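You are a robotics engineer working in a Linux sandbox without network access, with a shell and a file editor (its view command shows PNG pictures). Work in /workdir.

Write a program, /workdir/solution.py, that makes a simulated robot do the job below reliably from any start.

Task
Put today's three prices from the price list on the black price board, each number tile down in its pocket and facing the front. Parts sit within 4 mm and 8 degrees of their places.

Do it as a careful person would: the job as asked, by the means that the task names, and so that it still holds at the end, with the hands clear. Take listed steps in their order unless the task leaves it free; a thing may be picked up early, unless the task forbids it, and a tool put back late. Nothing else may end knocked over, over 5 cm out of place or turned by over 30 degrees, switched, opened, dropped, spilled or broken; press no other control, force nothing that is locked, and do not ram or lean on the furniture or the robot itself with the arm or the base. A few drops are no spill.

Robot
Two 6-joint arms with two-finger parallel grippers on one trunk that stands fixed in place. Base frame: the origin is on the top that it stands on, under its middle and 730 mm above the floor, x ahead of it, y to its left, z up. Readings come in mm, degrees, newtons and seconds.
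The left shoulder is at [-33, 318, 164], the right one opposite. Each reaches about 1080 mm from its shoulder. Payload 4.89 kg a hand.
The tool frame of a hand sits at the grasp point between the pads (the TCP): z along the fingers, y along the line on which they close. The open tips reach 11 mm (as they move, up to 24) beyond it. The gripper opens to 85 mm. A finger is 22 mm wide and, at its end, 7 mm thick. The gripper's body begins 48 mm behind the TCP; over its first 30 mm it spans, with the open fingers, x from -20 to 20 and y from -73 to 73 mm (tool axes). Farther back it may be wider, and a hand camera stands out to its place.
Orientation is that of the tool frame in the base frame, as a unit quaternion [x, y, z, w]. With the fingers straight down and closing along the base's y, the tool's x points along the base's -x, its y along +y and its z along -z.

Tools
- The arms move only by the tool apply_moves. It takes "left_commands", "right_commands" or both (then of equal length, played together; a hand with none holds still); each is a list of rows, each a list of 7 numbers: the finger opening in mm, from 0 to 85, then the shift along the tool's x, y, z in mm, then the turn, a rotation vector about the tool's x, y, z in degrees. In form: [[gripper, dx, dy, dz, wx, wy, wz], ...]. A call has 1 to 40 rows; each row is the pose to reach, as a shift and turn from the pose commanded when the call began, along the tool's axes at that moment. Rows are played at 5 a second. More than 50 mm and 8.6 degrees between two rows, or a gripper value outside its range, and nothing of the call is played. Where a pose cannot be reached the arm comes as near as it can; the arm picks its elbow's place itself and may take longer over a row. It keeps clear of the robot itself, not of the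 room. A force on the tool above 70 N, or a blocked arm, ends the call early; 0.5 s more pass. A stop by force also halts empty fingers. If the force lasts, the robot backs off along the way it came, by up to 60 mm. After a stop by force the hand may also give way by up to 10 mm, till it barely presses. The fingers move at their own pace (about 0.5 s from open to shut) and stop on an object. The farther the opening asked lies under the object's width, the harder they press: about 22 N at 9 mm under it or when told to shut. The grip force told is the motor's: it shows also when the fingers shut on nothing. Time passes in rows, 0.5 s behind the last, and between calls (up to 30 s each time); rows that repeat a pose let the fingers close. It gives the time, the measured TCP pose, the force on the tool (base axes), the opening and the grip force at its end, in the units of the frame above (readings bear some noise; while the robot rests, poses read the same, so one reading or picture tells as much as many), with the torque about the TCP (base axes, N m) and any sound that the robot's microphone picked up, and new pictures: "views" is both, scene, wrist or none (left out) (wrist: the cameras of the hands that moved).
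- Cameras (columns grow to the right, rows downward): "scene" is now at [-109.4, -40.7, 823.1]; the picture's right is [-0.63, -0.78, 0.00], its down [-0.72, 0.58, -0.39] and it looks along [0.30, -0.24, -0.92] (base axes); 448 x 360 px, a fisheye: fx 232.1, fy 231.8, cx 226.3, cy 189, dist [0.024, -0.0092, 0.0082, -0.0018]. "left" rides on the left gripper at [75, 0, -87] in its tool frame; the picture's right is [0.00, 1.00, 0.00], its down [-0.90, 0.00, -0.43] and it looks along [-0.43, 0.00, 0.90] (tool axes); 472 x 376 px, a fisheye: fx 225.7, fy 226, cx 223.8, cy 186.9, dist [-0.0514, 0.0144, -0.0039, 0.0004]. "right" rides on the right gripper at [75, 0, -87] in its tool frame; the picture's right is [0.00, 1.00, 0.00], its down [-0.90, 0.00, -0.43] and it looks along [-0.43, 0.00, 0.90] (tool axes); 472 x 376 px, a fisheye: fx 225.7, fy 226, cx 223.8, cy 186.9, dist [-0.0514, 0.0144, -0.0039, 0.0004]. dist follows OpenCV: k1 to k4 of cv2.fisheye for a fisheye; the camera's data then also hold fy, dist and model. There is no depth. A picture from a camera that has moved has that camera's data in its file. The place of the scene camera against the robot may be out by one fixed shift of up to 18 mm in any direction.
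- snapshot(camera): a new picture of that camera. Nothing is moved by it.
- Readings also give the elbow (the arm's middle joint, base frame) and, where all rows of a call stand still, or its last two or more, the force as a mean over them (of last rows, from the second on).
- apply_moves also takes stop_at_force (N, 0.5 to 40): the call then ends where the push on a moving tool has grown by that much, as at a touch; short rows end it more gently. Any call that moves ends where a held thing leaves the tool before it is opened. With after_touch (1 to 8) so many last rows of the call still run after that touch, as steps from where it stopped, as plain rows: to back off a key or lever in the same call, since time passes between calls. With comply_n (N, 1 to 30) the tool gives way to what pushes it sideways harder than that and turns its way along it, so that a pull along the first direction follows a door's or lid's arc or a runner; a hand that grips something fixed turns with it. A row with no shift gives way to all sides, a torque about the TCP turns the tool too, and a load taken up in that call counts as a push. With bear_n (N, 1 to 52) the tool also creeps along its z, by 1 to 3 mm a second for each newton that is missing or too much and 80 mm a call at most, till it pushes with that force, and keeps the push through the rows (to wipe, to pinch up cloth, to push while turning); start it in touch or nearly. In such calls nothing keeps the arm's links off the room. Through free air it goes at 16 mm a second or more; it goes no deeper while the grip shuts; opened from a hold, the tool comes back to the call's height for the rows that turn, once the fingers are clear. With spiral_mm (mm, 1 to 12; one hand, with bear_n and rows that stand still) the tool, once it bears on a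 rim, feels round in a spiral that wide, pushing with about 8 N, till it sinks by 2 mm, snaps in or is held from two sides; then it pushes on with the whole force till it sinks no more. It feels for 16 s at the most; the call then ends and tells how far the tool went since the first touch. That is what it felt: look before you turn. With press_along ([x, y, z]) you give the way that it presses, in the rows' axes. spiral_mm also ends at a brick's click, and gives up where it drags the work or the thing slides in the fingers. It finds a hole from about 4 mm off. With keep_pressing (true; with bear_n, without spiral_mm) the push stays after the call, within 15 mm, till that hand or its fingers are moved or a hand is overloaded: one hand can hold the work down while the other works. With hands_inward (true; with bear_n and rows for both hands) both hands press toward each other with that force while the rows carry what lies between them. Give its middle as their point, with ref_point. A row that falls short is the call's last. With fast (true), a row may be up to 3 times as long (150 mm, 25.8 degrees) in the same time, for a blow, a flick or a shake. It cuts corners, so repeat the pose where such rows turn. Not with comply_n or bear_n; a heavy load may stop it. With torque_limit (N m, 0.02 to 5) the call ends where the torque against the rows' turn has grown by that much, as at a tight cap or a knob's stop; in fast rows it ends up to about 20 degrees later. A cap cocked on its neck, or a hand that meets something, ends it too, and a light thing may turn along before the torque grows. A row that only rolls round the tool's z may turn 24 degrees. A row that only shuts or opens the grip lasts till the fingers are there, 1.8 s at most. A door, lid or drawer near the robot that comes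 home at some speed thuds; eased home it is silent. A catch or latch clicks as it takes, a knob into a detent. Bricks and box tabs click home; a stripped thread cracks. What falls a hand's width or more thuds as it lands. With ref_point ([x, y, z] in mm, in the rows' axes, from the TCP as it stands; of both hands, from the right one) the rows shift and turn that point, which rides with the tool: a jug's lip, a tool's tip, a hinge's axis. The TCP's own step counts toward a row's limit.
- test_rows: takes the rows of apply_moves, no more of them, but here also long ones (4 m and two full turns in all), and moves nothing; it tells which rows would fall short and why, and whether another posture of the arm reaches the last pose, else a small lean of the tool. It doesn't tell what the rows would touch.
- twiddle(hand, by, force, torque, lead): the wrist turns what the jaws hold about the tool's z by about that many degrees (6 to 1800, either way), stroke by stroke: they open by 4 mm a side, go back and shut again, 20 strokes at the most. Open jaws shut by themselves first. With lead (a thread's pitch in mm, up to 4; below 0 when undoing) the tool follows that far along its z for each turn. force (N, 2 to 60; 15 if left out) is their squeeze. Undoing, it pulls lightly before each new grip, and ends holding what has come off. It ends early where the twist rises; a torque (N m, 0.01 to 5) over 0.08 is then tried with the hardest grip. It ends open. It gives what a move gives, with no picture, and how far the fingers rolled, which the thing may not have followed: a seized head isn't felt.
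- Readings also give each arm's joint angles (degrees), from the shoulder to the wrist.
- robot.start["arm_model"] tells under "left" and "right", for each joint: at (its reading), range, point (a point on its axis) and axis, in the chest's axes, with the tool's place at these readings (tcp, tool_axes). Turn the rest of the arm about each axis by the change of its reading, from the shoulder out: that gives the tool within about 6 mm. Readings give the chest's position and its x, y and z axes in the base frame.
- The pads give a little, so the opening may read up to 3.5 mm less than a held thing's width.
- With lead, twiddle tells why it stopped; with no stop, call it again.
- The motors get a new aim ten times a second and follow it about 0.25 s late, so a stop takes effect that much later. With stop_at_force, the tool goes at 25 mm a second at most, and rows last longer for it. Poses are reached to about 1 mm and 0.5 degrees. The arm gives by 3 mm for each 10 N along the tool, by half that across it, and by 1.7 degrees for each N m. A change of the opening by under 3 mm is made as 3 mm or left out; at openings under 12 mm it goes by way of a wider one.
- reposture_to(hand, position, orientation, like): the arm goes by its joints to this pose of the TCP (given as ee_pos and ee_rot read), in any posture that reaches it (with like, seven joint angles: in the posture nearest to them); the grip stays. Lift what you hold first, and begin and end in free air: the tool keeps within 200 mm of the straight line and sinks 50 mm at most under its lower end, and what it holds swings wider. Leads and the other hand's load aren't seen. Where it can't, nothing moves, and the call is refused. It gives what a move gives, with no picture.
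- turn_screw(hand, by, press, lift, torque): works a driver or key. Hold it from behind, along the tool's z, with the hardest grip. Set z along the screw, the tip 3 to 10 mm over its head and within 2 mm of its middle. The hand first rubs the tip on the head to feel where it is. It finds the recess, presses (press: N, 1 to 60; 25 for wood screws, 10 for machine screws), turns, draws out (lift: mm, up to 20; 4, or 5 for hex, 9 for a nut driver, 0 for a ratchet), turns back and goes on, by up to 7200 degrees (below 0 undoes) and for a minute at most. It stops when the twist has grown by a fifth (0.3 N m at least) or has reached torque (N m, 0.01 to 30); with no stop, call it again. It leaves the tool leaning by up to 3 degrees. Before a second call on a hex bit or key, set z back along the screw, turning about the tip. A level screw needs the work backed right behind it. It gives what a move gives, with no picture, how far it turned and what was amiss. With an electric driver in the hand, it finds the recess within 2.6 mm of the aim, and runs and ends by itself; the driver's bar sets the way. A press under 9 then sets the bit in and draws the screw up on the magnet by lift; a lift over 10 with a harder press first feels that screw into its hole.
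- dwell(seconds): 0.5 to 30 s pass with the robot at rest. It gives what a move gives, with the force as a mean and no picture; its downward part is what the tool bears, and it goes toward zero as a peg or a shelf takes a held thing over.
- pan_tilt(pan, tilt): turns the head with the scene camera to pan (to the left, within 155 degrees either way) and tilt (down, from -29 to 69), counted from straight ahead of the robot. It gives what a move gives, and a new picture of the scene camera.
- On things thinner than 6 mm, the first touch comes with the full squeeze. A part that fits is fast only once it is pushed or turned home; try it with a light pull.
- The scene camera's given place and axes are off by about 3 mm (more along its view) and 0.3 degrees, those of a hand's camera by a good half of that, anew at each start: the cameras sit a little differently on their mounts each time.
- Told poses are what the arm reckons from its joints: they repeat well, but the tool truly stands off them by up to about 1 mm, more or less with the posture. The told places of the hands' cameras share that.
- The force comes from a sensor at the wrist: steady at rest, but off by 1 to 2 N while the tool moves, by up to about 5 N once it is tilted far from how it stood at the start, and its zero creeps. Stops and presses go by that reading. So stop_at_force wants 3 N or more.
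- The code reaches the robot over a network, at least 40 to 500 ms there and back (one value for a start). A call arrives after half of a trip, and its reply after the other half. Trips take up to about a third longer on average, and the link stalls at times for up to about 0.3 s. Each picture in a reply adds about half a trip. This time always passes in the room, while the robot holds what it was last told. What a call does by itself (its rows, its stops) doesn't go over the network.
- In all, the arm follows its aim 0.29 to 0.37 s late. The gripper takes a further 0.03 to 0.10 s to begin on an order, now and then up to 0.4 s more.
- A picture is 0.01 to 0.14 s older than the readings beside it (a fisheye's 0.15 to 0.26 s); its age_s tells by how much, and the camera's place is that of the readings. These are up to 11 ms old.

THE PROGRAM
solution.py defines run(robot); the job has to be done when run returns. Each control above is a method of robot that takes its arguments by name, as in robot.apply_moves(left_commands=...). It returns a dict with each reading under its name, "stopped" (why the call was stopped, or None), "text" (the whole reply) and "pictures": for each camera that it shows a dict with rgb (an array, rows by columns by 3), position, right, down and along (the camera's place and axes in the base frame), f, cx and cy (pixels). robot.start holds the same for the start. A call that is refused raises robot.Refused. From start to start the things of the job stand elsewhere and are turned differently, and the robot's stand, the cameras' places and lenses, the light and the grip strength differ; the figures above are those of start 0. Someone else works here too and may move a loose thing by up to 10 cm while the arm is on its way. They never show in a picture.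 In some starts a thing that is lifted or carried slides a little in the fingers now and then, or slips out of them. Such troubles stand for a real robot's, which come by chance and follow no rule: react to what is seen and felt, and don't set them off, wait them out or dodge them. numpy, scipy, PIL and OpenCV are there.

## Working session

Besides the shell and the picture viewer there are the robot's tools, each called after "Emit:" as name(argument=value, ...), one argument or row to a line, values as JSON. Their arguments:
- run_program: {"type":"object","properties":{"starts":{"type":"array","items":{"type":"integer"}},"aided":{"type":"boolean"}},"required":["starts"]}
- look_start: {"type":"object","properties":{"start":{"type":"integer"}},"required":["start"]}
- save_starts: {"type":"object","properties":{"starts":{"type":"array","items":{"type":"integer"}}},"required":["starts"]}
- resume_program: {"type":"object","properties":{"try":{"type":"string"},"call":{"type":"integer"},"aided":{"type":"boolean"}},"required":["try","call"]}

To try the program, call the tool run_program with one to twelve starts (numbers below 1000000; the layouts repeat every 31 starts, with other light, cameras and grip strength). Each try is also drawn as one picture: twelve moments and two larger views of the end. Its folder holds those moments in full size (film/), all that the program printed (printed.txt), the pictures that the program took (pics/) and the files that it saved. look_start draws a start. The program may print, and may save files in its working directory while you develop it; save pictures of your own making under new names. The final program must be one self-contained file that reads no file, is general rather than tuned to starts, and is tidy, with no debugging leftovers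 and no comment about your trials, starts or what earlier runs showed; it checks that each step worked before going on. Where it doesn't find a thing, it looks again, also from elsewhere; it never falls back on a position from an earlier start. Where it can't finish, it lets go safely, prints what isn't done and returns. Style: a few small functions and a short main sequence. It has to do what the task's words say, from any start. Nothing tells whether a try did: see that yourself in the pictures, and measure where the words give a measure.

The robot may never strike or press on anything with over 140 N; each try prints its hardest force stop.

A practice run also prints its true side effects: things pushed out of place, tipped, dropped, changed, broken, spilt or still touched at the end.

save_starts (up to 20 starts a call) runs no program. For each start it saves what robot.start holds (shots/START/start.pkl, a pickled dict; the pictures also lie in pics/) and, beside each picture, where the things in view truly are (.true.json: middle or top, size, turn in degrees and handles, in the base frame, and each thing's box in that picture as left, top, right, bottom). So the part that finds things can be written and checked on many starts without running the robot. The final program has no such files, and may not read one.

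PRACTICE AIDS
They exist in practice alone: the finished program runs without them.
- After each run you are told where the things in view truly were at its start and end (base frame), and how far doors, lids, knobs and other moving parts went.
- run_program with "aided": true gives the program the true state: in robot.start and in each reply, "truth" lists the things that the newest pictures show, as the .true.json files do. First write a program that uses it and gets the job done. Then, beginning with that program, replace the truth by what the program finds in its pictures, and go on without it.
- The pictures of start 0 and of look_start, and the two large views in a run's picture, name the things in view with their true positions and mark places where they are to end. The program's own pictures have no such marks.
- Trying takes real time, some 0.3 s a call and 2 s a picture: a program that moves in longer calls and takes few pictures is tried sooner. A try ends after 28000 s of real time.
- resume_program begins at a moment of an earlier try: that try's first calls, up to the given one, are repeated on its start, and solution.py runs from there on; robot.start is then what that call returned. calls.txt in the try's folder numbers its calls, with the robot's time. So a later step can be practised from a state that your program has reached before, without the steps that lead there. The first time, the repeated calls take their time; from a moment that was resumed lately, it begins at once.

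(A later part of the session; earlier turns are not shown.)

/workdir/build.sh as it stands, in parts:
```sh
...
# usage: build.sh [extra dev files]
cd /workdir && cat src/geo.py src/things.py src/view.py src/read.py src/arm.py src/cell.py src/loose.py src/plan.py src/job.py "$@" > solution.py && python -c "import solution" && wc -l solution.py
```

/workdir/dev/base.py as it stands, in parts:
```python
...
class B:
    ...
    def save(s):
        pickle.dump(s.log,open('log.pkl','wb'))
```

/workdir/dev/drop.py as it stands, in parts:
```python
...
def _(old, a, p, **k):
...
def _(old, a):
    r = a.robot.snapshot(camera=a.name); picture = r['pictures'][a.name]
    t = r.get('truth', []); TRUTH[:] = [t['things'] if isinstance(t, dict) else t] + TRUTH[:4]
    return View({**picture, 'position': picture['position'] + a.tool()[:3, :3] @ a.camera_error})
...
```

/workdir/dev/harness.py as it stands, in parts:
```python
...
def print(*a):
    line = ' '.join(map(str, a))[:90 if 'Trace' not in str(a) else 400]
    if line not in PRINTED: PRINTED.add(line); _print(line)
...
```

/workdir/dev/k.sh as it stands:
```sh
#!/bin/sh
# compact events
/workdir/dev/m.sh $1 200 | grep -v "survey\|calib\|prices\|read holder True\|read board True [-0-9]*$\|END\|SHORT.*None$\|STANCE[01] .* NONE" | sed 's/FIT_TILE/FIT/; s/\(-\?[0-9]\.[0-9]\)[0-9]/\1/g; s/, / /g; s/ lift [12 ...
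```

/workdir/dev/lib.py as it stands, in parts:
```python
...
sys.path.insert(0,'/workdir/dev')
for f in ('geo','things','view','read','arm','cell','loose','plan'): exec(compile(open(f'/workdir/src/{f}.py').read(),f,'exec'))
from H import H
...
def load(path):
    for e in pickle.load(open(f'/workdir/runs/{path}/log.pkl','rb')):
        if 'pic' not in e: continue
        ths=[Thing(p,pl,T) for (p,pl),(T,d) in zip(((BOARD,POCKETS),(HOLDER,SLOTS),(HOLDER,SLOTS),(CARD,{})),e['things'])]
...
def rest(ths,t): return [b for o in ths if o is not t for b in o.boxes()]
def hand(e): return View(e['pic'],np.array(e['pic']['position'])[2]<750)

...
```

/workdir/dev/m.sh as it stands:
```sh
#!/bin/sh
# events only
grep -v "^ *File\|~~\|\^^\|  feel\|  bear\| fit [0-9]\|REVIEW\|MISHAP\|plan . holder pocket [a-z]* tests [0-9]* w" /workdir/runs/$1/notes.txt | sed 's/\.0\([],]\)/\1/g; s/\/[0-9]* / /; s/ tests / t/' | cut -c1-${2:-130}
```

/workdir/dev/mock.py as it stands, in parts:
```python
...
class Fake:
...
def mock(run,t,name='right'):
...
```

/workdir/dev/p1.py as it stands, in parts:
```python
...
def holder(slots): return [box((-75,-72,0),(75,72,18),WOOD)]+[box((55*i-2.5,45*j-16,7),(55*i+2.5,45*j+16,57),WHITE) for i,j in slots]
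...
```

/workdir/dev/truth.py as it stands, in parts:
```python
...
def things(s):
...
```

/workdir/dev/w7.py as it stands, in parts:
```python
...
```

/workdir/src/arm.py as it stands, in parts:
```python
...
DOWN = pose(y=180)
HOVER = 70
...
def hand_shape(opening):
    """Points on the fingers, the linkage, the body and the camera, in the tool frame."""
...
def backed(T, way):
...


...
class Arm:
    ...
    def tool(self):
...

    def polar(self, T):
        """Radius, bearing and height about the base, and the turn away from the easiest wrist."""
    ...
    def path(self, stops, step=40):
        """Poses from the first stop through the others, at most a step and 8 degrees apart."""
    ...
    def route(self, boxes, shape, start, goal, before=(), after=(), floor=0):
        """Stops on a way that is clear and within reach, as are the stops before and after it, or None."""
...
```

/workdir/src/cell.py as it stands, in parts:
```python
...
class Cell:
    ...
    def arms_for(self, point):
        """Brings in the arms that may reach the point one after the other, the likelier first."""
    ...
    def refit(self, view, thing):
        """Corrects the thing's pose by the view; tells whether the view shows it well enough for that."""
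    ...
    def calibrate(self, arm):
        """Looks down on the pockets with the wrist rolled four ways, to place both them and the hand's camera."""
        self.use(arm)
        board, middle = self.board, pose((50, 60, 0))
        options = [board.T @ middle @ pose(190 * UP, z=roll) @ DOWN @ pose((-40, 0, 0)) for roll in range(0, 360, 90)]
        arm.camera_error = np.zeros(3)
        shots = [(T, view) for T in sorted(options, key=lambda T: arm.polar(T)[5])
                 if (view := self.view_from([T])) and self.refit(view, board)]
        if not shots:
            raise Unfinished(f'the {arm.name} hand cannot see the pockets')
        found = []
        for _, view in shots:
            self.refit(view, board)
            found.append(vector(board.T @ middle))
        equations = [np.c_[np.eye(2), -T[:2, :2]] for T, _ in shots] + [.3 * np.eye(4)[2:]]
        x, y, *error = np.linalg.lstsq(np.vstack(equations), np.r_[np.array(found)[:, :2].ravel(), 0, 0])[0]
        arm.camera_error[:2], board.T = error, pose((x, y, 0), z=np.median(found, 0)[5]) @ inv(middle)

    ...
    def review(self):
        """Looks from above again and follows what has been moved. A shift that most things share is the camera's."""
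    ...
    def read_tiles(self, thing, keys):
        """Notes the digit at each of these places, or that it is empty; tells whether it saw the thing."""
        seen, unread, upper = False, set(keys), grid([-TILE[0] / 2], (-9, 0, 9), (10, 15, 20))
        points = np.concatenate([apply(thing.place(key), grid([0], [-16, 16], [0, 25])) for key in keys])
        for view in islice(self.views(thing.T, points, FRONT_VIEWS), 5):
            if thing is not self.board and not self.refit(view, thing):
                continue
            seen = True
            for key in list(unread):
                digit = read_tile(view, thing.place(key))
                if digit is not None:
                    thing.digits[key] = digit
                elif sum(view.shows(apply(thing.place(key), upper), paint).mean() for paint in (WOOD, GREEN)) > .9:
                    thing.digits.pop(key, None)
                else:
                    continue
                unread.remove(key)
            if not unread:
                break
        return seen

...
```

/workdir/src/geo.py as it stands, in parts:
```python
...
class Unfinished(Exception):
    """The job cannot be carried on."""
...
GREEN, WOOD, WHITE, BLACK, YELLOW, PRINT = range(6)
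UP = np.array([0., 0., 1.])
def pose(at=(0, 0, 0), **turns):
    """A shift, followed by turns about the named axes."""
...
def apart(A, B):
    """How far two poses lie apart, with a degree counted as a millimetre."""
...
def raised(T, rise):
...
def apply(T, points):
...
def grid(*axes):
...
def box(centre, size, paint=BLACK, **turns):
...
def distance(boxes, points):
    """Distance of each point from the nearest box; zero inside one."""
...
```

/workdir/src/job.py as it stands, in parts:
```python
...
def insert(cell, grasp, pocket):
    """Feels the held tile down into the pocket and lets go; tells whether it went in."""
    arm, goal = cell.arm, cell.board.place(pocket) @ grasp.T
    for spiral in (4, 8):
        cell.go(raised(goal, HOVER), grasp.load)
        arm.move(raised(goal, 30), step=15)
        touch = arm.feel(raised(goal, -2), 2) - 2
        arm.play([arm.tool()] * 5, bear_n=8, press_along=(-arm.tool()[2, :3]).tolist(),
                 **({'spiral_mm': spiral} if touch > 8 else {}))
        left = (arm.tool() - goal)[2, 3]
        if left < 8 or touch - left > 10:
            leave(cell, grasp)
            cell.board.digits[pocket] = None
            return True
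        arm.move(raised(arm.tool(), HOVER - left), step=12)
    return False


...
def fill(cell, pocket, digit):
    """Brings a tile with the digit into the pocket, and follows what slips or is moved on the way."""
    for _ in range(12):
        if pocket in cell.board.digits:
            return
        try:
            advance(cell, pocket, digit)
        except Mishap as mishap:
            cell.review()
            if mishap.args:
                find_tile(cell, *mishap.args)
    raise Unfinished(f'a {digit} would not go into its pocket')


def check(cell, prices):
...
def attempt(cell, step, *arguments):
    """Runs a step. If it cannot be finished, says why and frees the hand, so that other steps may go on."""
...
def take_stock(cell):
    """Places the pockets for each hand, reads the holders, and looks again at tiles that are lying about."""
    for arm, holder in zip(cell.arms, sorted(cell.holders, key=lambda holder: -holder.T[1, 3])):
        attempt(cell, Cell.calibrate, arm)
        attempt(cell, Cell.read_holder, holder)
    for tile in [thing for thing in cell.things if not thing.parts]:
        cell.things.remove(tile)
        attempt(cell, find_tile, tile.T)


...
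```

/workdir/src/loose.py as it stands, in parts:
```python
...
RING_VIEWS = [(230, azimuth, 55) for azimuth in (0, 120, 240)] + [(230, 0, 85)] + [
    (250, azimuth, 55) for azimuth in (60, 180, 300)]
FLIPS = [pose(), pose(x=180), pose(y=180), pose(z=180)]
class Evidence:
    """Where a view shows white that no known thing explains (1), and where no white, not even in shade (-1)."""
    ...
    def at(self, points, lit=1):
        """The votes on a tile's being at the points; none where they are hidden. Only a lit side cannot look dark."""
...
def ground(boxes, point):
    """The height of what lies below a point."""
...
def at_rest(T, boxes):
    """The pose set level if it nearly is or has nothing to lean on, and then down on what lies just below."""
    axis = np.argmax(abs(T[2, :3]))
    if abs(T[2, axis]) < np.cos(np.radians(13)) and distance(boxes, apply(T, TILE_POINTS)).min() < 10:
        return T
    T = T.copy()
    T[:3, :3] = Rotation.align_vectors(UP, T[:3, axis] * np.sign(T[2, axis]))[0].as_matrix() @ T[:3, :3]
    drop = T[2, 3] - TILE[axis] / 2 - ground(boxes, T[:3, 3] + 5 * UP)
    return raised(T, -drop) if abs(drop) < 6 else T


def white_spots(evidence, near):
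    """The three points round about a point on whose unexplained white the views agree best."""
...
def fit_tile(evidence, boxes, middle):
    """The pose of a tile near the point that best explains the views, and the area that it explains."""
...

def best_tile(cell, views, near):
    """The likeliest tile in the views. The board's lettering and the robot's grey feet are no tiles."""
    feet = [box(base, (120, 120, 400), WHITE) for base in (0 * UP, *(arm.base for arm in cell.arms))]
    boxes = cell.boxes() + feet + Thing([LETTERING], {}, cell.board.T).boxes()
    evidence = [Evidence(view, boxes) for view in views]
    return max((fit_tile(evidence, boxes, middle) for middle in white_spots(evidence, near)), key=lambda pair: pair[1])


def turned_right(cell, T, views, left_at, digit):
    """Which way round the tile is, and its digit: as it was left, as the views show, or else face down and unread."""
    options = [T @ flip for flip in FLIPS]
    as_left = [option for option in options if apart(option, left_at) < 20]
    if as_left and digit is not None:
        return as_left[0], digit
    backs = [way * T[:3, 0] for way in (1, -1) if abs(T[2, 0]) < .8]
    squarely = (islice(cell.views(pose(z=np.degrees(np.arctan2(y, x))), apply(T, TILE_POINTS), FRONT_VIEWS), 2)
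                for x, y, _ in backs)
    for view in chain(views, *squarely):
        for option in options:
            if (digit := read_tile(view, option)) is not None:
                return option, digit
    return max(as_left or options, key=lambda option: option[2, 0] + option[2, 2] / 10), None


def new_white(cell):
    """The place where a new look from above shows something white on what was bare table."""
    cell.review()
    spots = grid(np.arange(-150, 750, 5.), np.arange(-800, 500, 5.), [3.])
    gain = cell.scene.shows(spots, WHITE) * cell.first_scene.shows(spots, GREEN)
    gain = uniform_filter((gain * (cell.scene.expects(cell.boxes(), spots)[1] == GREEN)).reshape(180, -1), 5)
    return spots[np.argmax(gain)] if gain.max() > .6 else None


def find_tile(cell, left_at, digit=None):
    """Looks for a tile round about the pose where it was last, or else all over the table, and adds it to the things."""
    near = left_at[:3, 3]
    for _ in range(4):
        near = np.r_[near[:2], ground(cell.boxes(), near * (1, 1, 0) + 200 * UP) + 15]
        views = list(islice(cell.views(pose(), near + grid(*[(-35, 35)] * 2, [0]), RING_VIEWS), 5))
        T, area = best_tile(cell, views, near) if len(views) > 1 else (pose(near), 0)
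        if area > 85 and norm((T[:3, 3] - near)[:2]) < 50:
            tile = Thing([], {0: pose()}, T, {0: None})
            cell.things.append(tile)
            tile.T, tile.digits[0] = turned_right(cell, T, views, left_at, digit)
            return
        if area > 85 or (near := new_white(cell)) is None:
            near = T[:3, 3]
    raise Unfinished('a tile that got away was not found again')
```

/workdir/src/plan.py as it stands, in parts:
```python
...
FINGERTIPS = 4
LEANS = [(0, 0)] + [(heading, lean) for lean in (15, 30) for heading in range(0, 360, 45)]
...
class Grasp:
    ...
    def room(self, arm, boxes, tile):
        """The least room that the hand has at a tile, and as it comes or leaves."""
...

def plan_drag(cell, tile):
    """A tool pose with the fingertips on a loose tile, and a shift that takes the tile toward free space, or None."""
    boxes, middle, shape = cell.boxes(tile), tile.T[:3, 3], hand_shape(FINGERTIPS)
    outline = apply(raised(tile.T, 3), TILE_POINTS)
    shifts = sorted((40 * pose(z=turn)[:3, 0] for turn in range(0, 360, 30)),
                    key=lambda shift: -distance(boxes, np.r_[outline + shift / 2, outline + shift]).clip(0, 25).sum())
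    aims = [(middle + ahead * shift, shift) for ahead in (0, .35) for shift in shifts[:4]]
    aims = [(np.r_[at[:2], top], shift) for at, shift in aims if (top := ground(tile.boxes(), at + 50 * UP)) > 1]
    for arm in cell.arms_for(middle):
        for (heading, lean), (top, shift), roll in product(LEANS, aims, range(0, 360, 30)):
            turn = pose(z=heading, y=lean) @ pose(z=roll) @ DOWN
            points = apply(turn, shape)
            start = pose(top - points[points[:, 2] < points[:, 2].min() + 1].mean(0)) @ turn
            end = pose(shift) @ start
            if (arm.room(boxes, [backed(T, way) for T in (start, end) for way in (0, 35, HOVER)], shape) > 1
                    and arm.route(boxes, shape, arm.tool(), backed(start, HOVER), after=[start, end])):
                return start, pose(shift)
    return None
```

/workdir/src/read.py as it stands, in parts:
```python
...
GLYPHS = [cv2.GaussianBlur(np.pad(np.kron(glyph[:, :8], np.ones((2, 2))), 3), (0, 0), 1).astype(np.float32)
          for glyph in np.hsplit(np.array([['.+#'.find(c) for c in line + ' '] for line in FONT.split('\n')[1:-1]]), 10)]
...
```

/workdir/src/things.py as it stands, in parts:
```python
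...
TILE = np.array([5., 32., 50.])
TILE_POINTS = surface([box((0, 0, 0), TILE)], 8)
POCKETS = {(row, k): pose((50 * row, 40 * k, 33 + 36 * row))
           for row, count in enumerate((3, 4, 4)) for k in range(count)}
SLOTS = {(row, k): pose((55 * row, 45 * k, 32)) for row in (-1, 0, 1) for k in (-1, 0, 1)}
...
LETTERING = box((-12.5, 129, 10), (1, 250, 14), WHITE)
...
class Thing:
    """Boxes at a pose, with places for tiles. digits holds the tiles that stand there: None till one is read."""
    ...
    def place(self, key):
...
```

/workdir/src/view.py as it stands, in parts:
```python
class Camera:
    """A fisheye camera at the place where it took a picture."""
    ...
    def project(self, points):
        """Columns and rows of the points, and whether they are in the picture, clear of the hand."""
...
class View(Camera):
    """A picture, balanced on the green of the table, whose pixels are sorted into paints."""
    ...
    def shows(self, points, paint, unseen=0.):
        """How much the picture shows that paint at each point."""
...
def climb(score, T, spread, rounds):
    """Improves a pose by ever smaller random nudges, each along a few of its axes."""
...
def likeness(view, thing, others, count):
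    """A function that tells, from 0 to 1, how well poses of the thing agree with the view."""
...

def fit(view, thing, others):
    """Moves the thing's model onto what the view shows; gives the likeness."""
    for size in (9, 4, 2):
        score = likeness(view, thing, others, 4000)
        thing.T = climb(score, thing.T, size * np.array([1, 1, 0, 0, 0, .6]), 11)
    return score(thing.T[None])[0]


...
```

View /workdir/dev/out.png

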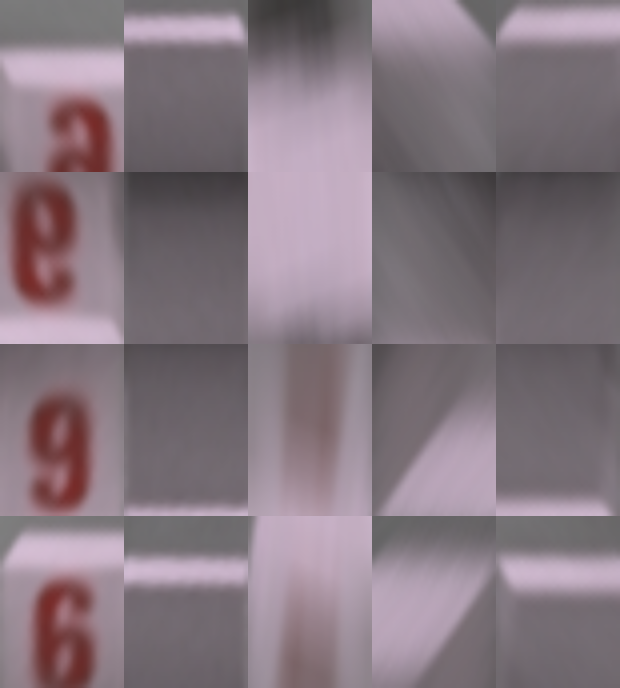

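```bash
cd /workdir && cat > dev/y2.py <<'E'
exec(open('/workdir/dev/mock.py').read())
import json,re
PR=dict(zip(POCKETS,map(int,'24501900875'[::-1]))); CT=np.array([[0,1,0],[-.903,0,-.43],[-.43,0,.903]]); out=[]
for run in sorted(glob.glob('/workdir/runs/02[012]*')):
    err={}
    for l in open(run+'/notes.txt'):
        w=l.split()
        if len(w)>2 and w[1]=='calib' and w[2] not in err:
            a,b=re.findall(r'\[.*?\]',l); err[w[2]]=np.array(eval(a)); b=eval(b); B=pose((b[0],b[1],0),z=b[2])
    for p in sorted(glob.glob(run+'/pics/*_[lr]*.png'))[2:]:
        if not os.path.exists(p[:-4]+'.json'): continue
        c=json.load(open(p[:-4]+'.json')); c['rgb']=cv2.imread(p)[...,::-1]
        R=np.array([c[k] for k in ('right','down','along')]).T@CT
        c['position']=c['position']+R@err['left' if 'left' in p else 'right']
        cam=Camera(c); v=None
        for k,T in POCKETS.items():
            front=B@T@pose((-2.5,0,7.5)); d=(front[:3,3]-cam.eye)@front[:3,:3]; dist=norm(d); d/=dist
            if d[0]<.31 or abs(d[1])>.75 or dist>350 or not cam.project(front[None,:3,3])[2][0]: continue
            v=v or View(c)
            face=v.face(front,np.arange(19,-20,-1.),np.arange(25,-26,-1.)); m=cv2.matchTemplate(1-face[...,1]/face[...,0],GLYPHS[PR[k]],cv2.TM_CCOEFF_NORMED)
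            r,cc=np.unravel_index(m.argmax(),m.shape)
            if m.max()>.87: out.append((int(run[-3:]),PR[k],d[0],d[1],dist,8.5-cc,8.5-r,m.max(),m[6:12,6:12].max(),m[7:11,7:11].max()))
a=np.array(out); np.save('/workdir/dev/y2.npy',a); print(len(a))
np.set_printoptions(suppress=True,linewidth=200)
for name,s in (('all',a[:,2]>0),('square',a[:,2]>.5)):
    b=a[s]; print(name,len(b)); print('dy',*np.unique(b[:,5],return_counts=True)); print('dz',*np.unique(b[:,6],return_counts=True))
    print('fail +-2.5',(b[:,8]<.87).sum(),'+-1.5',(b[:,9]<.87).sum())
print(a[a[:,8]<.87].round(2)[:30])
E
OMP_NUM_THREADS=1 python dev/y2.py
```

```text
861
all 861
dy [-8.5 -6.5 -5.5 -4.5 -3.5 -2.5 -1.5 -0.5  0.5  1.5  2.5  3.5  4.5  5.5  6.5  7.5  8.5] [  1   3   4   6   7  13  51 352 345  52  11   5   3   2   2   2   2]
dz [-8.5 -7.5 -6.5 -5.5 -4.5 -3.5 -2.5 -1.5 -0.5  0.5  1.5  2.5  3.5  4.5  5.5] [  4  11  13   9  10  35 123 308 235  77  28   3   1   1   3]
fail +-2.5 77 +-1.5 103
square 469
dy [-6.5 -5.5 -4.5 -3.5 -2.5 -1.5 -0.5  0.5  1.5  2.5  5.5] [  1   3   3   2   3  24 207 198  23   4   1]
dz [-8.5 -7.5 -6.5 -5.5 -4.5 -3.5 -2.5 -1.5 -0.5  0.5  1.5] [  2   8   8   1   4  22  54 176 130  48  16]
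fail +-2.5 30 +-1.5 41
[[174.     5.     0.44  -0.12 184.38   0.5   -3.5    0.94   0.81   0.71]
 [174.     4.     0.44   0.1  183.98   0.5   -3.5    0.9    0.84   0.8 ]
 [174.     2.     0.43   0.31 193.84   0.5    5.5    0.95   0.78   0.65]
 [174.     0.     0.37   0.31 200.     4.5   -4.5    0.9    0.48   0.22]
 [174.     0.     0.35   0.47 215.73   8.5   -6.5    0.9    0.22   0.21]
 [174.     5.     0.59   0.48 212.55   5.5   -0.5    0.88   0.46   0.26]
 [174.     5.     0.49   0.19 164.68   4.5   -0.5    0.94   0.7    0.46]
 [174.     4.     0.46   0.41 176.82   6.5    0.5    0.93   0.33   0.2 ]
 [174.     2.     0.41   0.57 196.49   7.5    0.5    0.93   0.12  -0.04]
 [174.     5.     0.39  -0.27 221.92  -3.5   -3.5    0.91   0.8    0.58]
 [174.     8.     0.4    0.1  214.92   0.5   -4.5    0.93   0.85   0.78]
 [174.     2.     0.43   0.31 193.42   0.5    5.5    0.95   0.75   0.62]
 [174.     0.     0.36   0.32 200.13   5.5   -4.5    0.91   0.44   0.19]
 [174.     0.     0.34   0.48 216.44   8.5   -5.5    0.91   0.22   0.21]
 [174.     5.     0.48   0.22 165.74   4.5   -0.5    0.94   0.67   0.44]
 [174.     4.     0.45   0.43 178.88   6.5    0.5    0.94   0.34   0.2 ]
 [174.     2.     0.4    0.59 199.32   7.5    0.5    0.93   0.12  -0.03]
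 [174.     9.     0.38  -0.66 284.23  -8.5   -2.5    0.89   0.33   0.26]
 [174.     1.     0.42  -0.57 259.36  -5.5   -0.5    0.95   0.42   0.2 ]
 [174.     5.     0.5   -0.73 314.5   -6.5    1.5    0.93   0.43   0.27]
 [174.     4.     0.55  -0.66 286.69  -5.5    1.5    0.94   0.67   0.5 ]
 [174.     2.     0.6   -0.57 262.06  -4.5    1.5    0.96   0.82   0.63]
 [182.     8.     0.33  -0.49 215.04  -0.5   -5.5    0.93   0.81   0.73]
 [196.     4.     0.44   0.1  184.76   0.5   -3.5    0.94   0.87   0.79]
 [196.     2.     0.33   0.63 128.62   3.5   -3.5    0.91   0.85   0.7 ]
 [196.     2.     0.34   0.62 129.17   3.5   -3.5    0.91   0.85   0.69]
 [212.     7.     0.58   0.14 228.57   0.5   -6.5    0.98   0.68   0.6 ]
 [212.     8.     0.56   0.31 237.69   1.5   -7.5    0.97   0.63   0.57]
 [212.     7.     0.76   0.23 266.11  -0.5   -4.5    0.98   0.85   0.74]
 [212.     8.     0.72   0.36 277.88   0.5   -5.5    0.98   0.8    0.7 ]]
```

```bash
cd /workdir && python - <<'E'
import numpy as np
a=np.load('dev/y2.npy'); np.set_printoptions(suppress=True,linewidth=200)
for r in np.unique(a[:,0]):
    b=a[(a[:,0]==r)&(a[:,2]>.5)]
    if len(b): print(int(r),len(b),'dy',b[:,5].min(),b[:,5].max(),'dz',b[:,6].min(),np.median(b[:,6]),b[:,6].max(),'fail',(b[:,8]<.87).sum())
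E
grep calib runs/022_start212/notes.txt runs/021_start174/notes.txt runs/022_start215/notes.txt
```

```text
157 11 dy -0.5 1.5 dz -1.5 -1.5 -0.5 fail 0
158 11 dy -0.5 0.5 dz -0.5 -0.5 0.5 fail 0
159 11 dy -1.5 1.5 dz -2.5 -1.5 -1.5 fail 0
160 11 dy -1.5 0.5 dz -2.5 -2.5 -1.5 fail 0
161 11 dy -0.5 1.5 dz -2.5 -1.5 -1.5 fail 0
162 11 dy -1.5 1.5 dz -2.5 -1.5 -0.5 fail 0
163 11 dy -0.5 1.5 dz -2.5 -1.5 -1.5 fail 0
164 12 dy -0.5 1.5 dz -1.5 -0.5 0.5 fail 0
167 11 dy -1.5 1.5 dz -0.5 0.5 1.5 fail 0
168 11 dy -1.5 0.5 dz -1.5 -0.5 0.5 fail 0
169 11 dy -1.5 0.5 dz -2.5 -1.5 -0.5 fail 0
170 11 dy -1.5 1.5 dz -2.5 -1.5 -0.5 fail 0
171 11 dy -0.5 0.5 dz -1.5 -0.5 -0.5 fail 0
172 11 dy -0.5 0.5 dz -2.5 -1.5 -1.5 fail 0
173 11 dy -0.5 0.5 dz -1.5 -1.5 -0.5 fail 0
174 20 dy -6.5 5.5 dz -3.5 0.0 1.5 fail 4
175 11 dy -0.5 0.5 dz -1.5 -1.5 -0.5 fail 0
176 11 dy -0.5 0.5 dz -2.5 -1.5 -0.5 fail 0
178 15 dy -1.5 0.5 dz -3.5 -1.5 -0.5 fail 0
180 11 dy -1.5 0.5 dz -2.5 -1.5 -0.5 fail 0
181 15 dy -0.5 2.5 dz -0.5 0.5 1.5 fail 0
182 17 dy -1.5 1.5 dz -4.5 -0.5 0.5 fail 0
183 18 dy -1.5 1.5 dz -2.5 -0.5 1.5 fail 0
185 11 dy -1.5 -0.5 dz -1.5 -0.5 -0.5 fail 0
186 17 dy -0.5 0.5 dz -1.5 -1.5 -0.5 fail 0
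187 13 dy -1.5 0.5 dz -1.5 -0.5 0.5 fail 0
188 11 dy -0.5 0.5 dz -2.5 -1.5 -1.5 fail 0
195 13 dy -0.5 0.5 dz -1.5 -0.5 0.5 fail 0
196 12 dy -1.5 0.5 dz -1.5 -0.5 0.5 fail 0
197 16 dy -0.5 0.5 dz -1.5 0.5 1.5 fail 0
198 11 dy 0.5 1.5 dz -1.5 -1.5 -0.5 fail 0
205 11 dy -0.5 0.5 dz -2.5 -1.5 -1.5 fail 0
208 11 dy -0.5 0.5 dz -1.5 -1.5 -0.5 fail 0
210 11 dy -0.5 0.5 dz -1.5 -0.5 -0.5 fail 0
212 24 dy -5.5 2.5 dz -7.5 -3.5 -2.5 fail 12
215 24 dy -1.5 2.5 dz -8.5 -6.5 1.5 fail 14
runs/022_start212/notes.txt:42/10 calib left [0.16, 1.58, 0.0] [236.6, -297.9, -0.0]
runs/022_start212/notes.txt:78/13 calib right [0.91, 0.6, 0.0] [236.4, -298.0, 0.3]
runs/022_start212/notes.txt:904/90 calib left [0.06, 1.59, 0.0] [236.0, -297.7, -0.2]
runs/022_start212/notes.txt:946/93 calib right [1.4, 0.9, 0.0] [235.8, -297.8, -0.0]
runs/022_start212/notes.txt:1018/102 calib left [0.22, 1.55, 0.0] [236.1, -297.7, -0.2]
runs/022_start212/notes.txt:1061/105 calib right [1.43, 0.54, 0.0] [236.0, -297.8, 0.0]
runs/021_start174/notes.txt:39/9 calib left [-1.3, 1.63, 0.0] [87.3, -198.2, -0.0]
runs/021_start174/notes.txt:80/13 calib right [0.27, 0.27, 0.0] [88.0, -198.8, 0.2]
runs/021_start174/notes.txt:754/70 calib left [-1.44, 1.39, 0.0] [86.6, -198.1, -0.1]
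runs/021_start174/notes.txt:794/73 calib right [-0.94, -0.56, 0.0] [86.0, -198.5, -0.4]
runs/021_start174/notes.txt:1492/156 calib left [-1.44, 1.33, 0.0] [86.6, -197.8, -0.0]
runs/021_start174/notes.txt:1532/158 calib right [-0.93, -1.26, 0.0] [85.4, -198.4, -0.6]
runs/022_start215/notes.txt:46/10 calib left [-2.14, -0.18, 0.0] [236.6, -347.9, -0.0]
runs/022_start215/notes.txt:78/12 calib right [1.61, 2.35, 0.0] [236.5, -347.3, -0.2]
runs/022_start215/notes.txt:1899/280 calib left [-2.5, -0.61, 0.0] [235.9, -347.0, -0.4]
runs/022_start215/notes.txt:1947/283 calib right [1.82, 2.35, 0.0] [235.9, -346.8, -0.4]
```

```bash
cd /workdir && cat > dev/y3.py <<'E'
exec(open('/workdir/dev/mock.py').read())
import json,re
CT=np.array([[0,1,0],[-.903,0,-.43],[-.43,0,.903]])
PR=dict(zip(POCKETS,map(int,'24501900875'[::-1])))
def fitz(view,thing,others):
    for size in (9,4,2):
        score=likeness(view,thing,others,4000)
        thing.T=climb(score,thing.T,size*np.array([1,1,.7,0,0,.6]),11)
    return score(thing.T[None])[0]
for run in sorted(glob.glob('/workdir/runs/'+sys.argv[1])):
    name=os.path.basename(run); err={}; tc={}
    for l in open(run+'/notes.txt'):
        w=l.split()
        if len(w)>2 and w[1]=='calib' and w[2] not in err:
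            a,b=re.findall(r'\[.*?\]',l); err[w[2]]=np.array(eval(a)); b=eval(b); B=pose((b[0],b[1],0),z=b[2]); tc[w[2]]=float(w[0].split('/')[0])
    zs={'left':[],'right':[]}
    for e,ths in load(name):
        for arm in tc:
            if e['tag']=='board' and abs(e['t']-tc[arm])<.7:
                v=hand(e); ths[0].T=B; fitz(v,ths[0],rest(ths,ths[0])); zs[arm].append(ths[0].T[2,3])
    dz={'left':[],'right':[]}
    for p in sorted(glob.glob(run+'/pics/*_[lr]*.png'))[2:]:
        if not os.path.exists(p[:-4]+'.json'): continue
        arm='left' if 'left' in p else 'right'
        c=json.load(open(p[:-4]+'.json')); c['rgb']=cv2.imread(p)[...,::-1]
        R=np.array([c[k] for k in ('right','down','along')]).T@CT
        c['position']=c['position']+R@err[arm]
        cam=Camera(c); v=None
        for k,T in POCKETS.items():
            front=B@T@pose((-2.5,0,7.5)); d=(front[:3,3]-cam.eye)@front[:3,:3]; dist=norm(d); d/=dist
            if d[0]<.5 or abs(d[1])>.75 or dist>350 or not cam.project(front[None,:3,3])[2][0]: continue
            v=v or View(c)
            face=v.face(front,np.arange(19,-20,-1.),np.arange(25,-26,-1.)); m=cv2.matchTemplate(1-face[...,1]/face[...,0],GLYPHS[PR[k]],cv2.TM_CCOEFF_NORMED)
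            r,cc=np.unravel_index(m.argmax(),m.shape)
            if m.max()>.87: dz[arm].append(8.5-r)
    for arm in zs: print(name,arm,np.round(zs[arm],1),'digit dz',len(dz[arm]) and round(np.mean(dz[arm]),1),len(dz[arm]),flush=True)
E
export OMP_NUM_THREADS=1 OPENBLAS_NUM_THREADS=1; (python dev/y3.py '020*' > /tmp/a.txt & python dev/y3.py '022*' > /tmp/b.txt; wait); cat /tmp/a.txt /tmp/b.txt
```

```text
020_start157 left [7.3 6.4 6.7 7.9 7.3] digit dz 0 0
020_start157 right [1.  1.4 1.7 1. ] digit dz -1.1 11
020_start158 left [1.  0.8 2.  1. ] digit dz 0 0
020_start158 right [3.2 3.6 3.3 3.2] digit dz -0.2 11
020_start159 left [-0.7 -1.7  0.1 -0.3 -0.7] digit dz 0 0
020_start159 right [-1.6 -0.9 -0.8 -1.2 -1.6] digit dz -1.9 11
020_start160 left [2.2 2.4 2.3 2.9 2.2] digit dz 0 0
020_start160 right [0.  0.5 0.1 0. ] digit dz -2.2 11
020_start161 left [5.4 5.8 5.3 5.3 5.4] digit dz 0 0
020_start161 right [-0.   0.6  0.6 -0. ] digit dz -1.9 11
020_start162 left [-0.6 -1.3 -0.7 -1.3 -0.6] digit dz 0 0
020_start162 right [-0.8 -0.1 -0.1 -0.8 -0.8] digit dz -1.4 11
020_start163 left [5.8 6.  6.7 6.5 5.8] digit dz 0 0
020_start163 right [0.5 0.5 0.9 1.4 0.5] digit dz -1.8 11
020_start164 left [2.4 2.5 3.1 3.7 2.4] digit dz 0 0
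020_start164 right [2.5 3.2 4.  3.5 2.5] digit dz -0.4 12
020_start167 left [-0.6 -0.6  0.  -0.1 -0.6] digit dz 0 0
020_start167 right [7.7 7.7 7.6 7.7] digit dz 0.9 11
020_start168 left [3.5 3.  4.  3.2 3.5] digit dz 0 0
020_start168 right [1.3 2.1 1.9 1.7 1.3] digit dz -0.5 11
020_start169 left [-0.8 -1.7 -0.1  0.  -0.8] digit dz 0 0
020_start169 right [-0.7  0.6 -0.3 -0.9 -0.7] digit dz -1.4 11
020_start170 left [0.8 0.6 0.7 1.  0.8] digit dz 0 0
020_start170 right [-0.8  1.1 -0.3 -0.3 -0.8] digit dz -1.5 11
022_start186 left [-0.   0.1  0.2  0.9 -0. ] digit dz 0 0
022_start186 right [1.1 2.7 1.4 1.4 1.1] digit dz -1.3 17
022_start187 left [ 0.1 -0.4 -0.4  0.4  0.1] digit dz 0 0
022_start187 right [1.6 3.5 3.3 2.8 1.6] digit dz -0.3 13
022_start188 left [ 0.9 -0.2  1.2  1.1  0.9] digit dz 0 0
022_start188 right [-0.3  1.   0.6 -0.3] digit dz -1.7 11
022_start195 left [4.5 3.9 5.7 4.9 4.5] digit dz 0 0
022_start195 right [1.2 2.2 2.9 2.2 1.2] digit dz -0.7 13
022_start196 left [0.9 0.8 1.4 1.2 0.9] digit dz 0 0
022_start196 right [3.2 4.1 3.4 3.2] digit dz -0.8 12
022_start197 left [4.9 4.1 5.2 4.9 4.9] digit dz 0.8 3
022_start197 right [3.  3.8 3.9 3.7 3. ] digit dz -0.1 13
022_start198 left [1.1 0.5 1.2 1.2 1.1] digit dz 0 0
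022_start198 right [2.5 1.4 1.5 2.5] digit dz -1.1 11
022_start205 left [1.2 0.8 2.8 1.6 1.2] digit dz 0 0
022_start205 right [-1.2  0.7  0.7 -1.2 -1.2] digit dz -1.7 11
022_start208 left [-2.4 -3.2 -2.1 -3.  -2.4] digit dz 0 0
022_start208 right [2.3 2.  1.9 2.3] digit dz -1.0 11
022_start210 left [3.1 2.2 2.8 3.1] digit dz 0 0
022_start210 right [3.  3.7 3.1 3. ] digit dz -0.7 11
022_start212 left [-0.3 -1.7 -0.2 -0.3 -0.3] digit dz 0 0
022_start212 right [-5.4 -5.6 -5.5 -5.6 -5.4] digit dz -4.0 24
022_start215 left [4.5 4.1 5.6 4.5] digit dz 0 0
022_start215 right [-4.4 -4.1 -5.3 -4.4] digit dz -5.5 24
```

```bash
cd /workdir && dev/k.sh 022_start196 190; dev/k.sh 022_start212 190
```

```text
137 7 holder pocket right t38 NONE
137 7 holder STANCE0 right t7 w 5.0 slant 15 [345 -660 25]
209 FIT 21 5 [345 -660 15] [346 -659 25] [0 0 1] 704  TRUE {('seven' 346 -660 25 -45 0)}  turned [0 -0 1] 7
209 7 tile pocket right t15 w 5.0 slant 15 [237 -308 33]
248 DROP right [290 -342 170]
300 FIT 27 5 [280 -332 71] [210 -423 2] [1 0 0] 1412  TRUE {('seven' 211 -422 3 77 90)}
350 FIT 32 5 [210 -423 15] [210 -421 2] [1 0 0] 1368  TRUE {('seven' 211 -422 3 77 90)}  turned [1 -0 0] None
413 None tile STANCE2 left t65 w 50.0 slant 15 [120 -195 2]
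506 FIT 38 5 [211 -417 15] [210 -422 2] [1 0 0] 1378  TRUE {('seven' 211 -422 3 77 90)}  turned [1 -0 -0] None
574 None tile STANCE2 left t111 w 50.0 slant 30 [120 -195 2]
680 FIT 43 5 [120 -195 15] [120 -196 2] [1 0 0] 1403  TRUE {('seven' 120 -196 3 -44 90)}  turned [1 0 0] None
680 None tile STANCE0 right t13 w 32.0 slant 45 [555 -570 25]
715 DROP right [478 -359 210]
758 FIT 49 5 [477 -359 15] [422 -296 20] [0.4 0.8 0.0] 285  TRUE {('seven' 650 -390 3 -39 90)}
785 FIT 54 5 [422 -296 15] [423 -310 -6] [0.4 0.8 0.0] 235  TRUE {('seven' 650 -390 3 -39 90)}  turned [0.4 -0.8 0.0] None
874 None tile STANCE2 left t2 NONE
889 DRAG [423 -310 -6] False
898 None holder STANCE0 right t36 w 5.0 slant 45 [255 -675 25]
968 FIT 60 5 [255 -675 15] [255 -684 25] [0 0 1] 632  TRUE {('nine' 255 -685 25 -90 0)}  turned [-0 0 1] 9
968 SETBACK there is no tile with a 7
1012 5 holder pocket right t43 NONE
1012 5 holder STANCE0 right t3 w 5.0 slant 0 [480 -540 25]
1079 FIT 67 5 [480 -540 15] [481 -539 25] [0 0 1] 687  TRUE {('seven' 650 -390 3 -39 90) ('five' 480 -540 25 -45 0)}  turned [-0 -0 1] 5
1079 5 tile pocket right t15 w 5.0 slant 15 [237 -348 33]
1143 9 tile pocket right t3 w 5.0 slant 0 [288 -269 69]
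1205 FIT 73 5 [255 -683 15] [251 -725 16] [0 1 0] 654  TRUE {('nine' 251 -725 16 -97 90)}  turned [-0 1 -0] 9
1236 9 tile STANCE0 right t7 w 5.0 slant 45 [420 -720 25]
1291 FIT 78 5 [420 -720 15] [420 -721 25] [0 0 1] 622  TRUE {('nine' 420 -721 25 -90 0)}  turned [0 -0 1] 9
1291 9 tile pocket right t3 w 5.0 slant 0 [288 -269 69]
1783 FIT 107 5 [423 -310 15] [422 -309 -7] [0.3 0.9 0.0] 232  TRUE {('seven' 650 -390 3 -39 90)}  turned [0.3 -0.9 0.0] None
1862 None tile STANCE2 left t2 NONE
1878 DRAG [422 -309 -7] False
1878 SETBACK there is no tile with a 7
1999 FIT 129 5 [422 -309 15] [422 -308 -7] [0.4 0.9 0.0] 235  TRUE {('seven' 650 -390 3 -39 90)}  turned [0.4 -0.9 -0.0] None
2088 None tile STANCE2 left t2 NONE
2104 DRAG [422 -308 -7] False
2104 SETBACK there is no tile with a 7


192 DROP right [258 -297 170]
231 FIT 24 5 [237 -291 35] [166 -318 -4] [1 0 0] 1384  TRUE {('five' 166 -319 3 -41 90) ('nine' 313 -379 32 -100 0)}
260 FIT 29 5 [166 -318 15] [165 -318 2] [1 0 0] 1292  TRUE {('five' 166 -319 3 -41 90) ('nine' 313 -379 32 -100 0)}  turned [-1 -0 0] 5
298 5 tile STANCE2 right t95 w 32.0 slant 30 [330 -630 2]
348 FIT 34 5 [330 -630 15] [327 -631 2] [1 0 0] 1313  TRUE {('five' 330 -630 3 -135 90) ('nine' 313 -379 32 -100 0)}  turned [-1 -0 0] 5
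348 5 tile STANCE0 right t7 w 32.0 slant 45 [435 -690 25]
399 FIT 39 5 [435 -690 15] [433 -691 25] [0 0 1] 533  TRUE {('five' 435 -691 25 -180 0) ('nine' 313 -379 32 -100 0)}  turned [-0 0 1] 5
399 5 tile pocket right t11 w 5.0 slant 15 [236 -298 33]
448 SETBACK there is no tile with a 9
498 DROP right [308 -222 170]
538 FIT 47 5 [302 -249 71] [306 -189 81] [0 0 1] 329  TRUE {('zero' 306 -189 83 -94 0) ('nine' 313 -379 32 -100 0)}
560 FIT 52 5 [306 -189 71] [306 -189 74] [0 0 1] 309  TRUE {('zero' 306 -189 83 -94 0) ('nine' 313 -379 32 -100 0)}  turned [0 -0 1] 0
580 0 tile pocket left t1 NONE
587 0 tile STANCE0 right t4 w 32.0 slant 0 [315 225 25]
646 FIT 57 5 [315 225 15] [314 225 25] [0 0 1] 672  TRUE {('zero' 315 225 25 -47 0) ('nine' 313 -379 32 -100 0)}  turned [0 0 1] 0
646 0 tile pocket left t3 w 5.0 slant 0 [286 -298 69]
984 SETBACK there is no tile with a 9
1099 SETBACK there is no tile with a 9
```

```bash
cd /workdir && cat > dev/y4.py <<'E'
exec(open('/workdir/dev/mock.py').read())
LAY=[dict(zip(SLOTS,s)) for s in ('--9876655','-43321000')]; out=[]
V=[grid([-2.5],(-9,0,9),(10,15,20)), grid((-4,-2,0,2,4),(-9,0,9),(15,20,25)), np.r_[grid([-2.5],(-9,0,9),(10,15,20)),grid((-6,-3,0,3,6),(-9,9),[25])], grid((-6,-3,0,3,6),(-8,8),(18,24))]
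for run in sorted(glob.glob('/workdir/runs/'+sys.argv[1])):
    t0=min([float(l.split('/')[0]) for l in open(run+'/notes.txt') if ' prices ' in l] or [0]) if os.path.exists(run+'/notes.txt') else 0
    if not t0: continue
    for e,ths in load(os.path.basename(run)):
        if e['tag']!='holder' or e['t']>t0: continue
        v=hand(e); t=min(ths[1:3],key=lambda t:norm(t.T[:3,3]-v.eye))
        if fit(v,t,rest(ths,t))<.6: continue
        lay=LAY[int(t.T[1,3]>-100)]
        for k in SLOTS:
            d=(t.place(k)[:3,3]-v.eye)@t.T[:3,:3]; d/=norm(d)
            out.append((int(run.split('start')[1]),lay[k]=='-',d[0],*[sum(v.shows(apply(t.place(k),u),p).mean() for p in (WOOD,GREEN)) for u in V]))
np.save(sys.argv[2],out)
E
export OMP_NUM_THREADS=1 OPENBLAS_NUM_THREADS=1; (python dev/y4.py '02[01]*' /tmp/a.npy & python dev/y4.py '022*' /tmp/b.npy; wait); python - <<'E'
import numpy as np
np.set_printoptions(suppress=True,linewidth=200,precision=2)
a=np.r_[np.load('/tmp/a.npy'),np.load('/tmp/b.npy')]; e=a[a[:,1]==1]; o=a[a[:,1]==0]; print(len(e),len(o))
for i in range(3,7): print('empty low',np.sort(e[:,i])[[0,1,2,3,5,8,12,20]],'occupied high',np.sort(o[:,i])[::-1][[0,1,2,3,5,8,12]])
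print(o[np.argsort(-o[:,3])[:6]])
E
```

```text
286 1235
empty low [0.   0.33 0.33 0.44 0.47 0.49 0.56 0.65] occupied high [0.93 0.85 0.78 0.76 0.71 0.69 0.68]
empty low [0.24 0.53 0.62 0.69 0.7  0.72 0.76 0.82] occupied high [0.55 0.47 0.45 0.4  0.39 0.38 0.36]
empty low [0.26 0.53 0.58 0.59 0.63 0.63 0.67 0.71] occupied high [0.76 0.72 0.71 0.7  0.65 0.62 0.58]
empty low [0.4  0.55 0.55 0.65 0.7  0.77 0.79 0.81] occupied high [0.64 0.59 0.59 0.58 0.58 0.57 0.56]
[[212.     0.     0.1    0.93   0.38   0.72   0.57]
 [215.     0.     0.31   0.85   0.4    0.76   0.58]
 [169.     0.     0.1    0.78   0.38   0.7    0.57]
 [188.     0.     0.12   0.76   0.32   0.6    0.5 ]
 [215.     0.     0.2    0.74   0.35   0.63   0.54]
 [173.     0.     0.11   0.71   0.36   0.63   0.55]]
```

```bash
cd /workdir && cp -r src /tmp/src_before && python - <<'E'
import re
def sub(f,a,b):
    s=open(f'src/{f}.py').read(); assert s.count(a)==1,(f,a,s.count(a)); open(f'src/{f}.py','w').write(s.replace(a,b))
sub('view','''def fit(view, thing, others):
    """Moves the thing's model onto what the view shows; gives the likeness."""
    for size in (9, 4, 2):
        score = likeness(view, thing, others, 4000)
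        thing.T = climb(score, thing.T, size * np.array([1, 1, 0, 0, 0, .6]), 11)
    return score(thing.T[None])[0]
''','''def fit(view, thing, others, freedom=(1, 1, 0, 0, 0, .6)):
    """Moves the thing's model onto what the view shows; gives the likeness."""
    for size in (9, 4, 2):
        score = likeness(view, thing, others, 4000)
        thing.T = climb(score, thing.T, size * np.array(freedom), 11)
    return score(thing.T[None])[0]


def seeming_rise(view, thing, others):
    """How far above the table the view makes the thing seem to stand. Its blurred outline adds 1.5 mm."""
    twin = Thing(thing.parts, thing.places, thing.T, thing.digits)
    fit(view, twin, others, freedom=(1, 1, .7, 0, 0, .6))
    return twin.T[2, 3] - 1.5
''')
sub('cell','''        found = []
        for _, view in shots:
            self.refit(view, board)
''','''        found, rise = [], np.median([seeming_rise(view, board, self.boxes(board)) for _, view in shots])
        for _, view in shots:
            view.eye -= rise * UP
            self.refit(view, board)
''')
sub('cell','''        arm.camera_error[:2], board.T = error, pose(''','''        arm.camera_error, board.T = np.r_[error, rise], pose(''')
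sub('cell',"grid([-TILE[0] / 2], (-9, 0, 9), (10, 15, 20))","grid(range(-4, 5, 2), (-9, 0, 9), (15, 20, 25))")
sub('cell',"for paint in (WOOD, GREEN)) > .9:","for paint in (WOOD, GREEN)) > .8:")
sub('loose','''    drop = T[2, 3] - TILE[axis] / 2 - ground(boxes, T[:3, 3] + 5 * UP)
    return raised(T, -drop) if abs(drop) < 6 else T
''','''    below = ground(boxes, T[:3, 3] + 10 * UP)
    drop = T[2, 3] - TILE[axis] / 2 - below
    return raised(T, -drop) if abs(drop) < (6 if below > 1 else 12) else T
''')
sub('loose',"for view in chain(views, *squarely):","for view in chain(*squarely, views):")
s=open('src/loose.py').read()
i=s.index('def best_tile'); j=s.index('def turned_right')
s=s[:i]+'''def best_tile(cell, views, near):
    """The likeliest tile in the views. The board's lettering, the list's rim and the robot's feet are no tiles."""
    feet = [box(base, (120, 120, 400), WHITE) for base in (0 * UP, *(arm.base for arm in cell.arms))]
    rim = [(T, half + 12 * (half > 9), WHITE) for T, half, _ in cell.card.boxes()]
    boxes = cell.boxes() + feet + rim + Thing([LETTERING], {}, cell.board.T).boxes()
    evidence = [Evidence(view, boxes) for view in views]
    return max((fit_tile(evidence, boxes, middle) for middle in white_spots(evidence, near)), key=lambda pair: pair[1])


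def seated(cell, T):
    """The pose of the holder's slot in which a tile at about this pose stands, if any; else the same pose."""
    seats = [holder.place(key) @ flip for holder, key, flip in product(cell.holders, SLOTS, FLIPS)]
    return next((seat for seat in seats if apart(seat, T) < 10), T)


'''+s[j:]
i=s.index('def find_tile')
s=s[:i]+'''def spot_tile(cell, near):
    """The pose of a tile round about a point and the views that show it, or None. It follows up what it glimpses."""
    for _ in range(3):
        near = np.r_[near[:2], ground(cell.boxes(), near * (1, 1, 0) + 200 * UP) + 15]
        views = list(islice(cell.views(pose(), near + grid(*[(-35, 35)] * 2, [0]), RING_VIEWS), 5))
        T, area = best_tile(cell, views, near) if len(views) > 1 else (pose(near), 0)
        if norm((T[:3, 3] - near)[:2]) < 50:
            return (seated(cell, T), views) if area > 85 and apply(T, TILE_POINTS)[:, 2].min() > -10 else None
        near = T[:3, 3]
    return None


def find_tile(cell, left_at, digit=None, astray=False):
    """Looks for a tile where it was last and all over the table, there first if it is astray, and adds it to the things."""
    for all_over in (astray, not astray):
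        near = new_white(cell) if all_over else left_at[:3, 3]
        if near is not None and (found := spot_tile(cell, near)):
            tile = Thing([], {0: pose()}, found[0], {0: None})
            cell.things.append(tile)
            tile.T, tile.digits[0] = turned_right(cell, *found, left_at, digit)
            return
    raise Unfinished('a tile that got away was not found again')
'''
open('src/loose.py','w').write(s)
sub('job','''            cell.review()
            if mishap.args:
                find_tile(cell, *mishap.args)
''','''            if mishap.args:
                find_tile(cell, *mishap.args, astray=True)
            else:
                cell.review()
''')
sub('job',"if touch > 8 else {}","if touch > 2.5 else {}")
sub('job','''    for tile in [thing for thing in cell.things if not thing.parts]:
        cell.things.remove(tile)
        attempt(cell, find_tile, tile.T)
''','''

def find_strays(cell):
    """Looks again at the tiles that are lying about, and for others that got away."""
    for tile in [thing for thing in cell.things if not thing.parts]:
        cell.things.remove(tile)
        attempt(cell, find_tile, tile.T)
    for _ in range(3):
        if (spot := new_white(cell)) is None:
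            return
        find_tile(cell, pose(spot))
''')
sub('job','''"""Places the pockets for each hand, reads the holders, and looks again at tiles that are lying about."""''','''"""Places the pockets for each hand and reads the holders."""''')
sub('job','''        cell.review()
        take_stock(cell)
''','''        attempt(cell, find_strays)
        take_stock(cell)
''')
s=open('src/plan.py').read()
i=s.index('def plan_drag')
s=s[:i]+'''def touching(point, turn):
    """The tool pose, so turned, whose lowest fingertip rests on the point."""
    tips = apply(turn, hand_shape(FINGERTIPS))
    return pose(point - tips[tips[:, 2] < tips[:, 2].min() + 1].mean(0)) @ turn


def plan_drag(cell, tile):
    """A tool pose with the fingertips on a loose tile, and a shift that takes the tile toward free space, or None."""
    boxes, middle, shape = cell.boxes(tile), tile.T[:3, 3], hand_shape(FINGERTIPS)
    outline = apply(raised(tile.T, 3), TILE_POINTS)
    shifts = sorted((40 * pose(z=turn)[:3, 0] for turn in range(0, 360, 30)),
                    key=lambda shift: -distance(boxes, np.r_[outline + shift / 2, outline + shift]).clip(0, 25).sum())
    aims = [(middle + ahead * shift, pose(shift)) for ahead in (0, .35) for shift in shifts[:4]]
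    aims = [(np.r_[at[:2], top], shift) for at, shift in aims if (top := ground(tile.boxes(), at + 50 * UP)) > 1]
    for arm in cell.arms_for(middle):
        for heading, lean in LEANS:
            turns = [pose(z=heading, y=lean) @ pose(z=roll) @ DOWN for roll in range(0, 360, 30)]
            turns.sort(key=lambda turn: norm(arm.polar(pose(middle) @ turn)[3:]))
            options = ((touching(top, turn), shift) for (top, shift), turn in product(aims, turns))
            clear = ((T, shift) for T, shift in options
                     if arm.room(boxes, [backed(end, way) for end in (T, shift @ T) for way in (0, 35, HOVER)], shape) > 1)
            for T, shift in islice(clear, 2):
                if arm.route(boxes, shape, arm.tool(), backed(T, HOVER), after=[T, shift @ T]):
                    return T, shift
    return None
'''
open('src/plan.py','w').write(s)
E
sed -i 's/c.things=ths+\[Thing(\[\],{0:pose()},T,d) for T,d in e\[.things.\]\[4:\]\]; c.board=ths\[0\]/&; c.card=ths[3]/' dev/w7.py
export OMP_NUM_THREADS=1 OPENBLAS_NUM_THREADS=1; (python dev/w7.py 022_start196 022_start197 > /tmp/a.txt & python dev/w7.py 021_start174 022_start205 > /tmp/b.txt; wait); cat /tmp/a.txt /tmp/b.txt
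```

```text
196 27 err [-1.0, -1.0, -0.0] old 2 tilt 90 90 area 1412 8s
196 38 err [-1.0, -0.0, -0.0] old 1 tilt 90 90 area 1378 7s
196 49 err [4.0, -0.0, -1.0] old 247 tilt 90 90 area 281 7s
196 54 err [-273.0, 216.0, 62.0] old 241 tilt 74 90 area 91 8s
196 60 err [-0.0, 1.0, 0.0] old 1 tilt 0 0 area 632 7s
196 73 err [0.0, -0.0, 0.0] old 0 tilt 90 90 area 654 7s
197 32 err [-1.0, -1.0, 1.0] old 1 tilt 86 90 area 930 8s
197 45 err [2.0, 0.0, -0.0] old 2 tilt 90 90 area 1461 6s
197 67 err [1.0, 2.0, -2.0] old 3 tilt 90 90 area 287 8s
197 72 err [2.0, 1.0, 5.0] old 5 tilt 90 90 area 384 8s
197 101 err [2.0, 1.0, -2.0] old 3 tilt 90 90 area 337 8s
174 24 err [0.0, -0.0, 4.0] old 4 tilt 0 9 area 403 8s
174 38 err [-0.0, -1.0, 16.0] old 16 tilt 83 90 area 227 8s
174 70 err [-2.0, -0.0, 3.0] old 4 tilt 80 90 area 253 8s
174 75 err [1.0, 0.0, 11.0] old 11 tilt 90 90 area 244 8s
174 81 err [-3.0, -1.0, 2.0] old 4 tilt 89 90 area 314 8s
174 86 err [-1.0, -1.0, 6.0] old 8 tilt 90 90 area 337 8s
205 34 err [-1.0, -1.0, -0.0] old 2 tilt 90 90 area 1311 8s
205 44 err [-1.0, -1.0, -0.0] old 1 tilt 90 90 area 1486 6s
205 54 err [-1.0, -1.0, -0.0] old 2 tilt 90 90 area 1435 6s
205 64 err [-1.0, -1.0, -0.0] old 2 tilt 90 90 area 1465 7s
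205 84 err [-0.0, -1.0, 1.0] old 1 tilt 0 0 area 430 7s
205 90 err [0.0, -0.0, 0.0] old 0 tilt 0 0 area 432 8s
205 96 err [-0.0, -1.0, 0.0] old 1 tilt 0 0 area 432 7s
```

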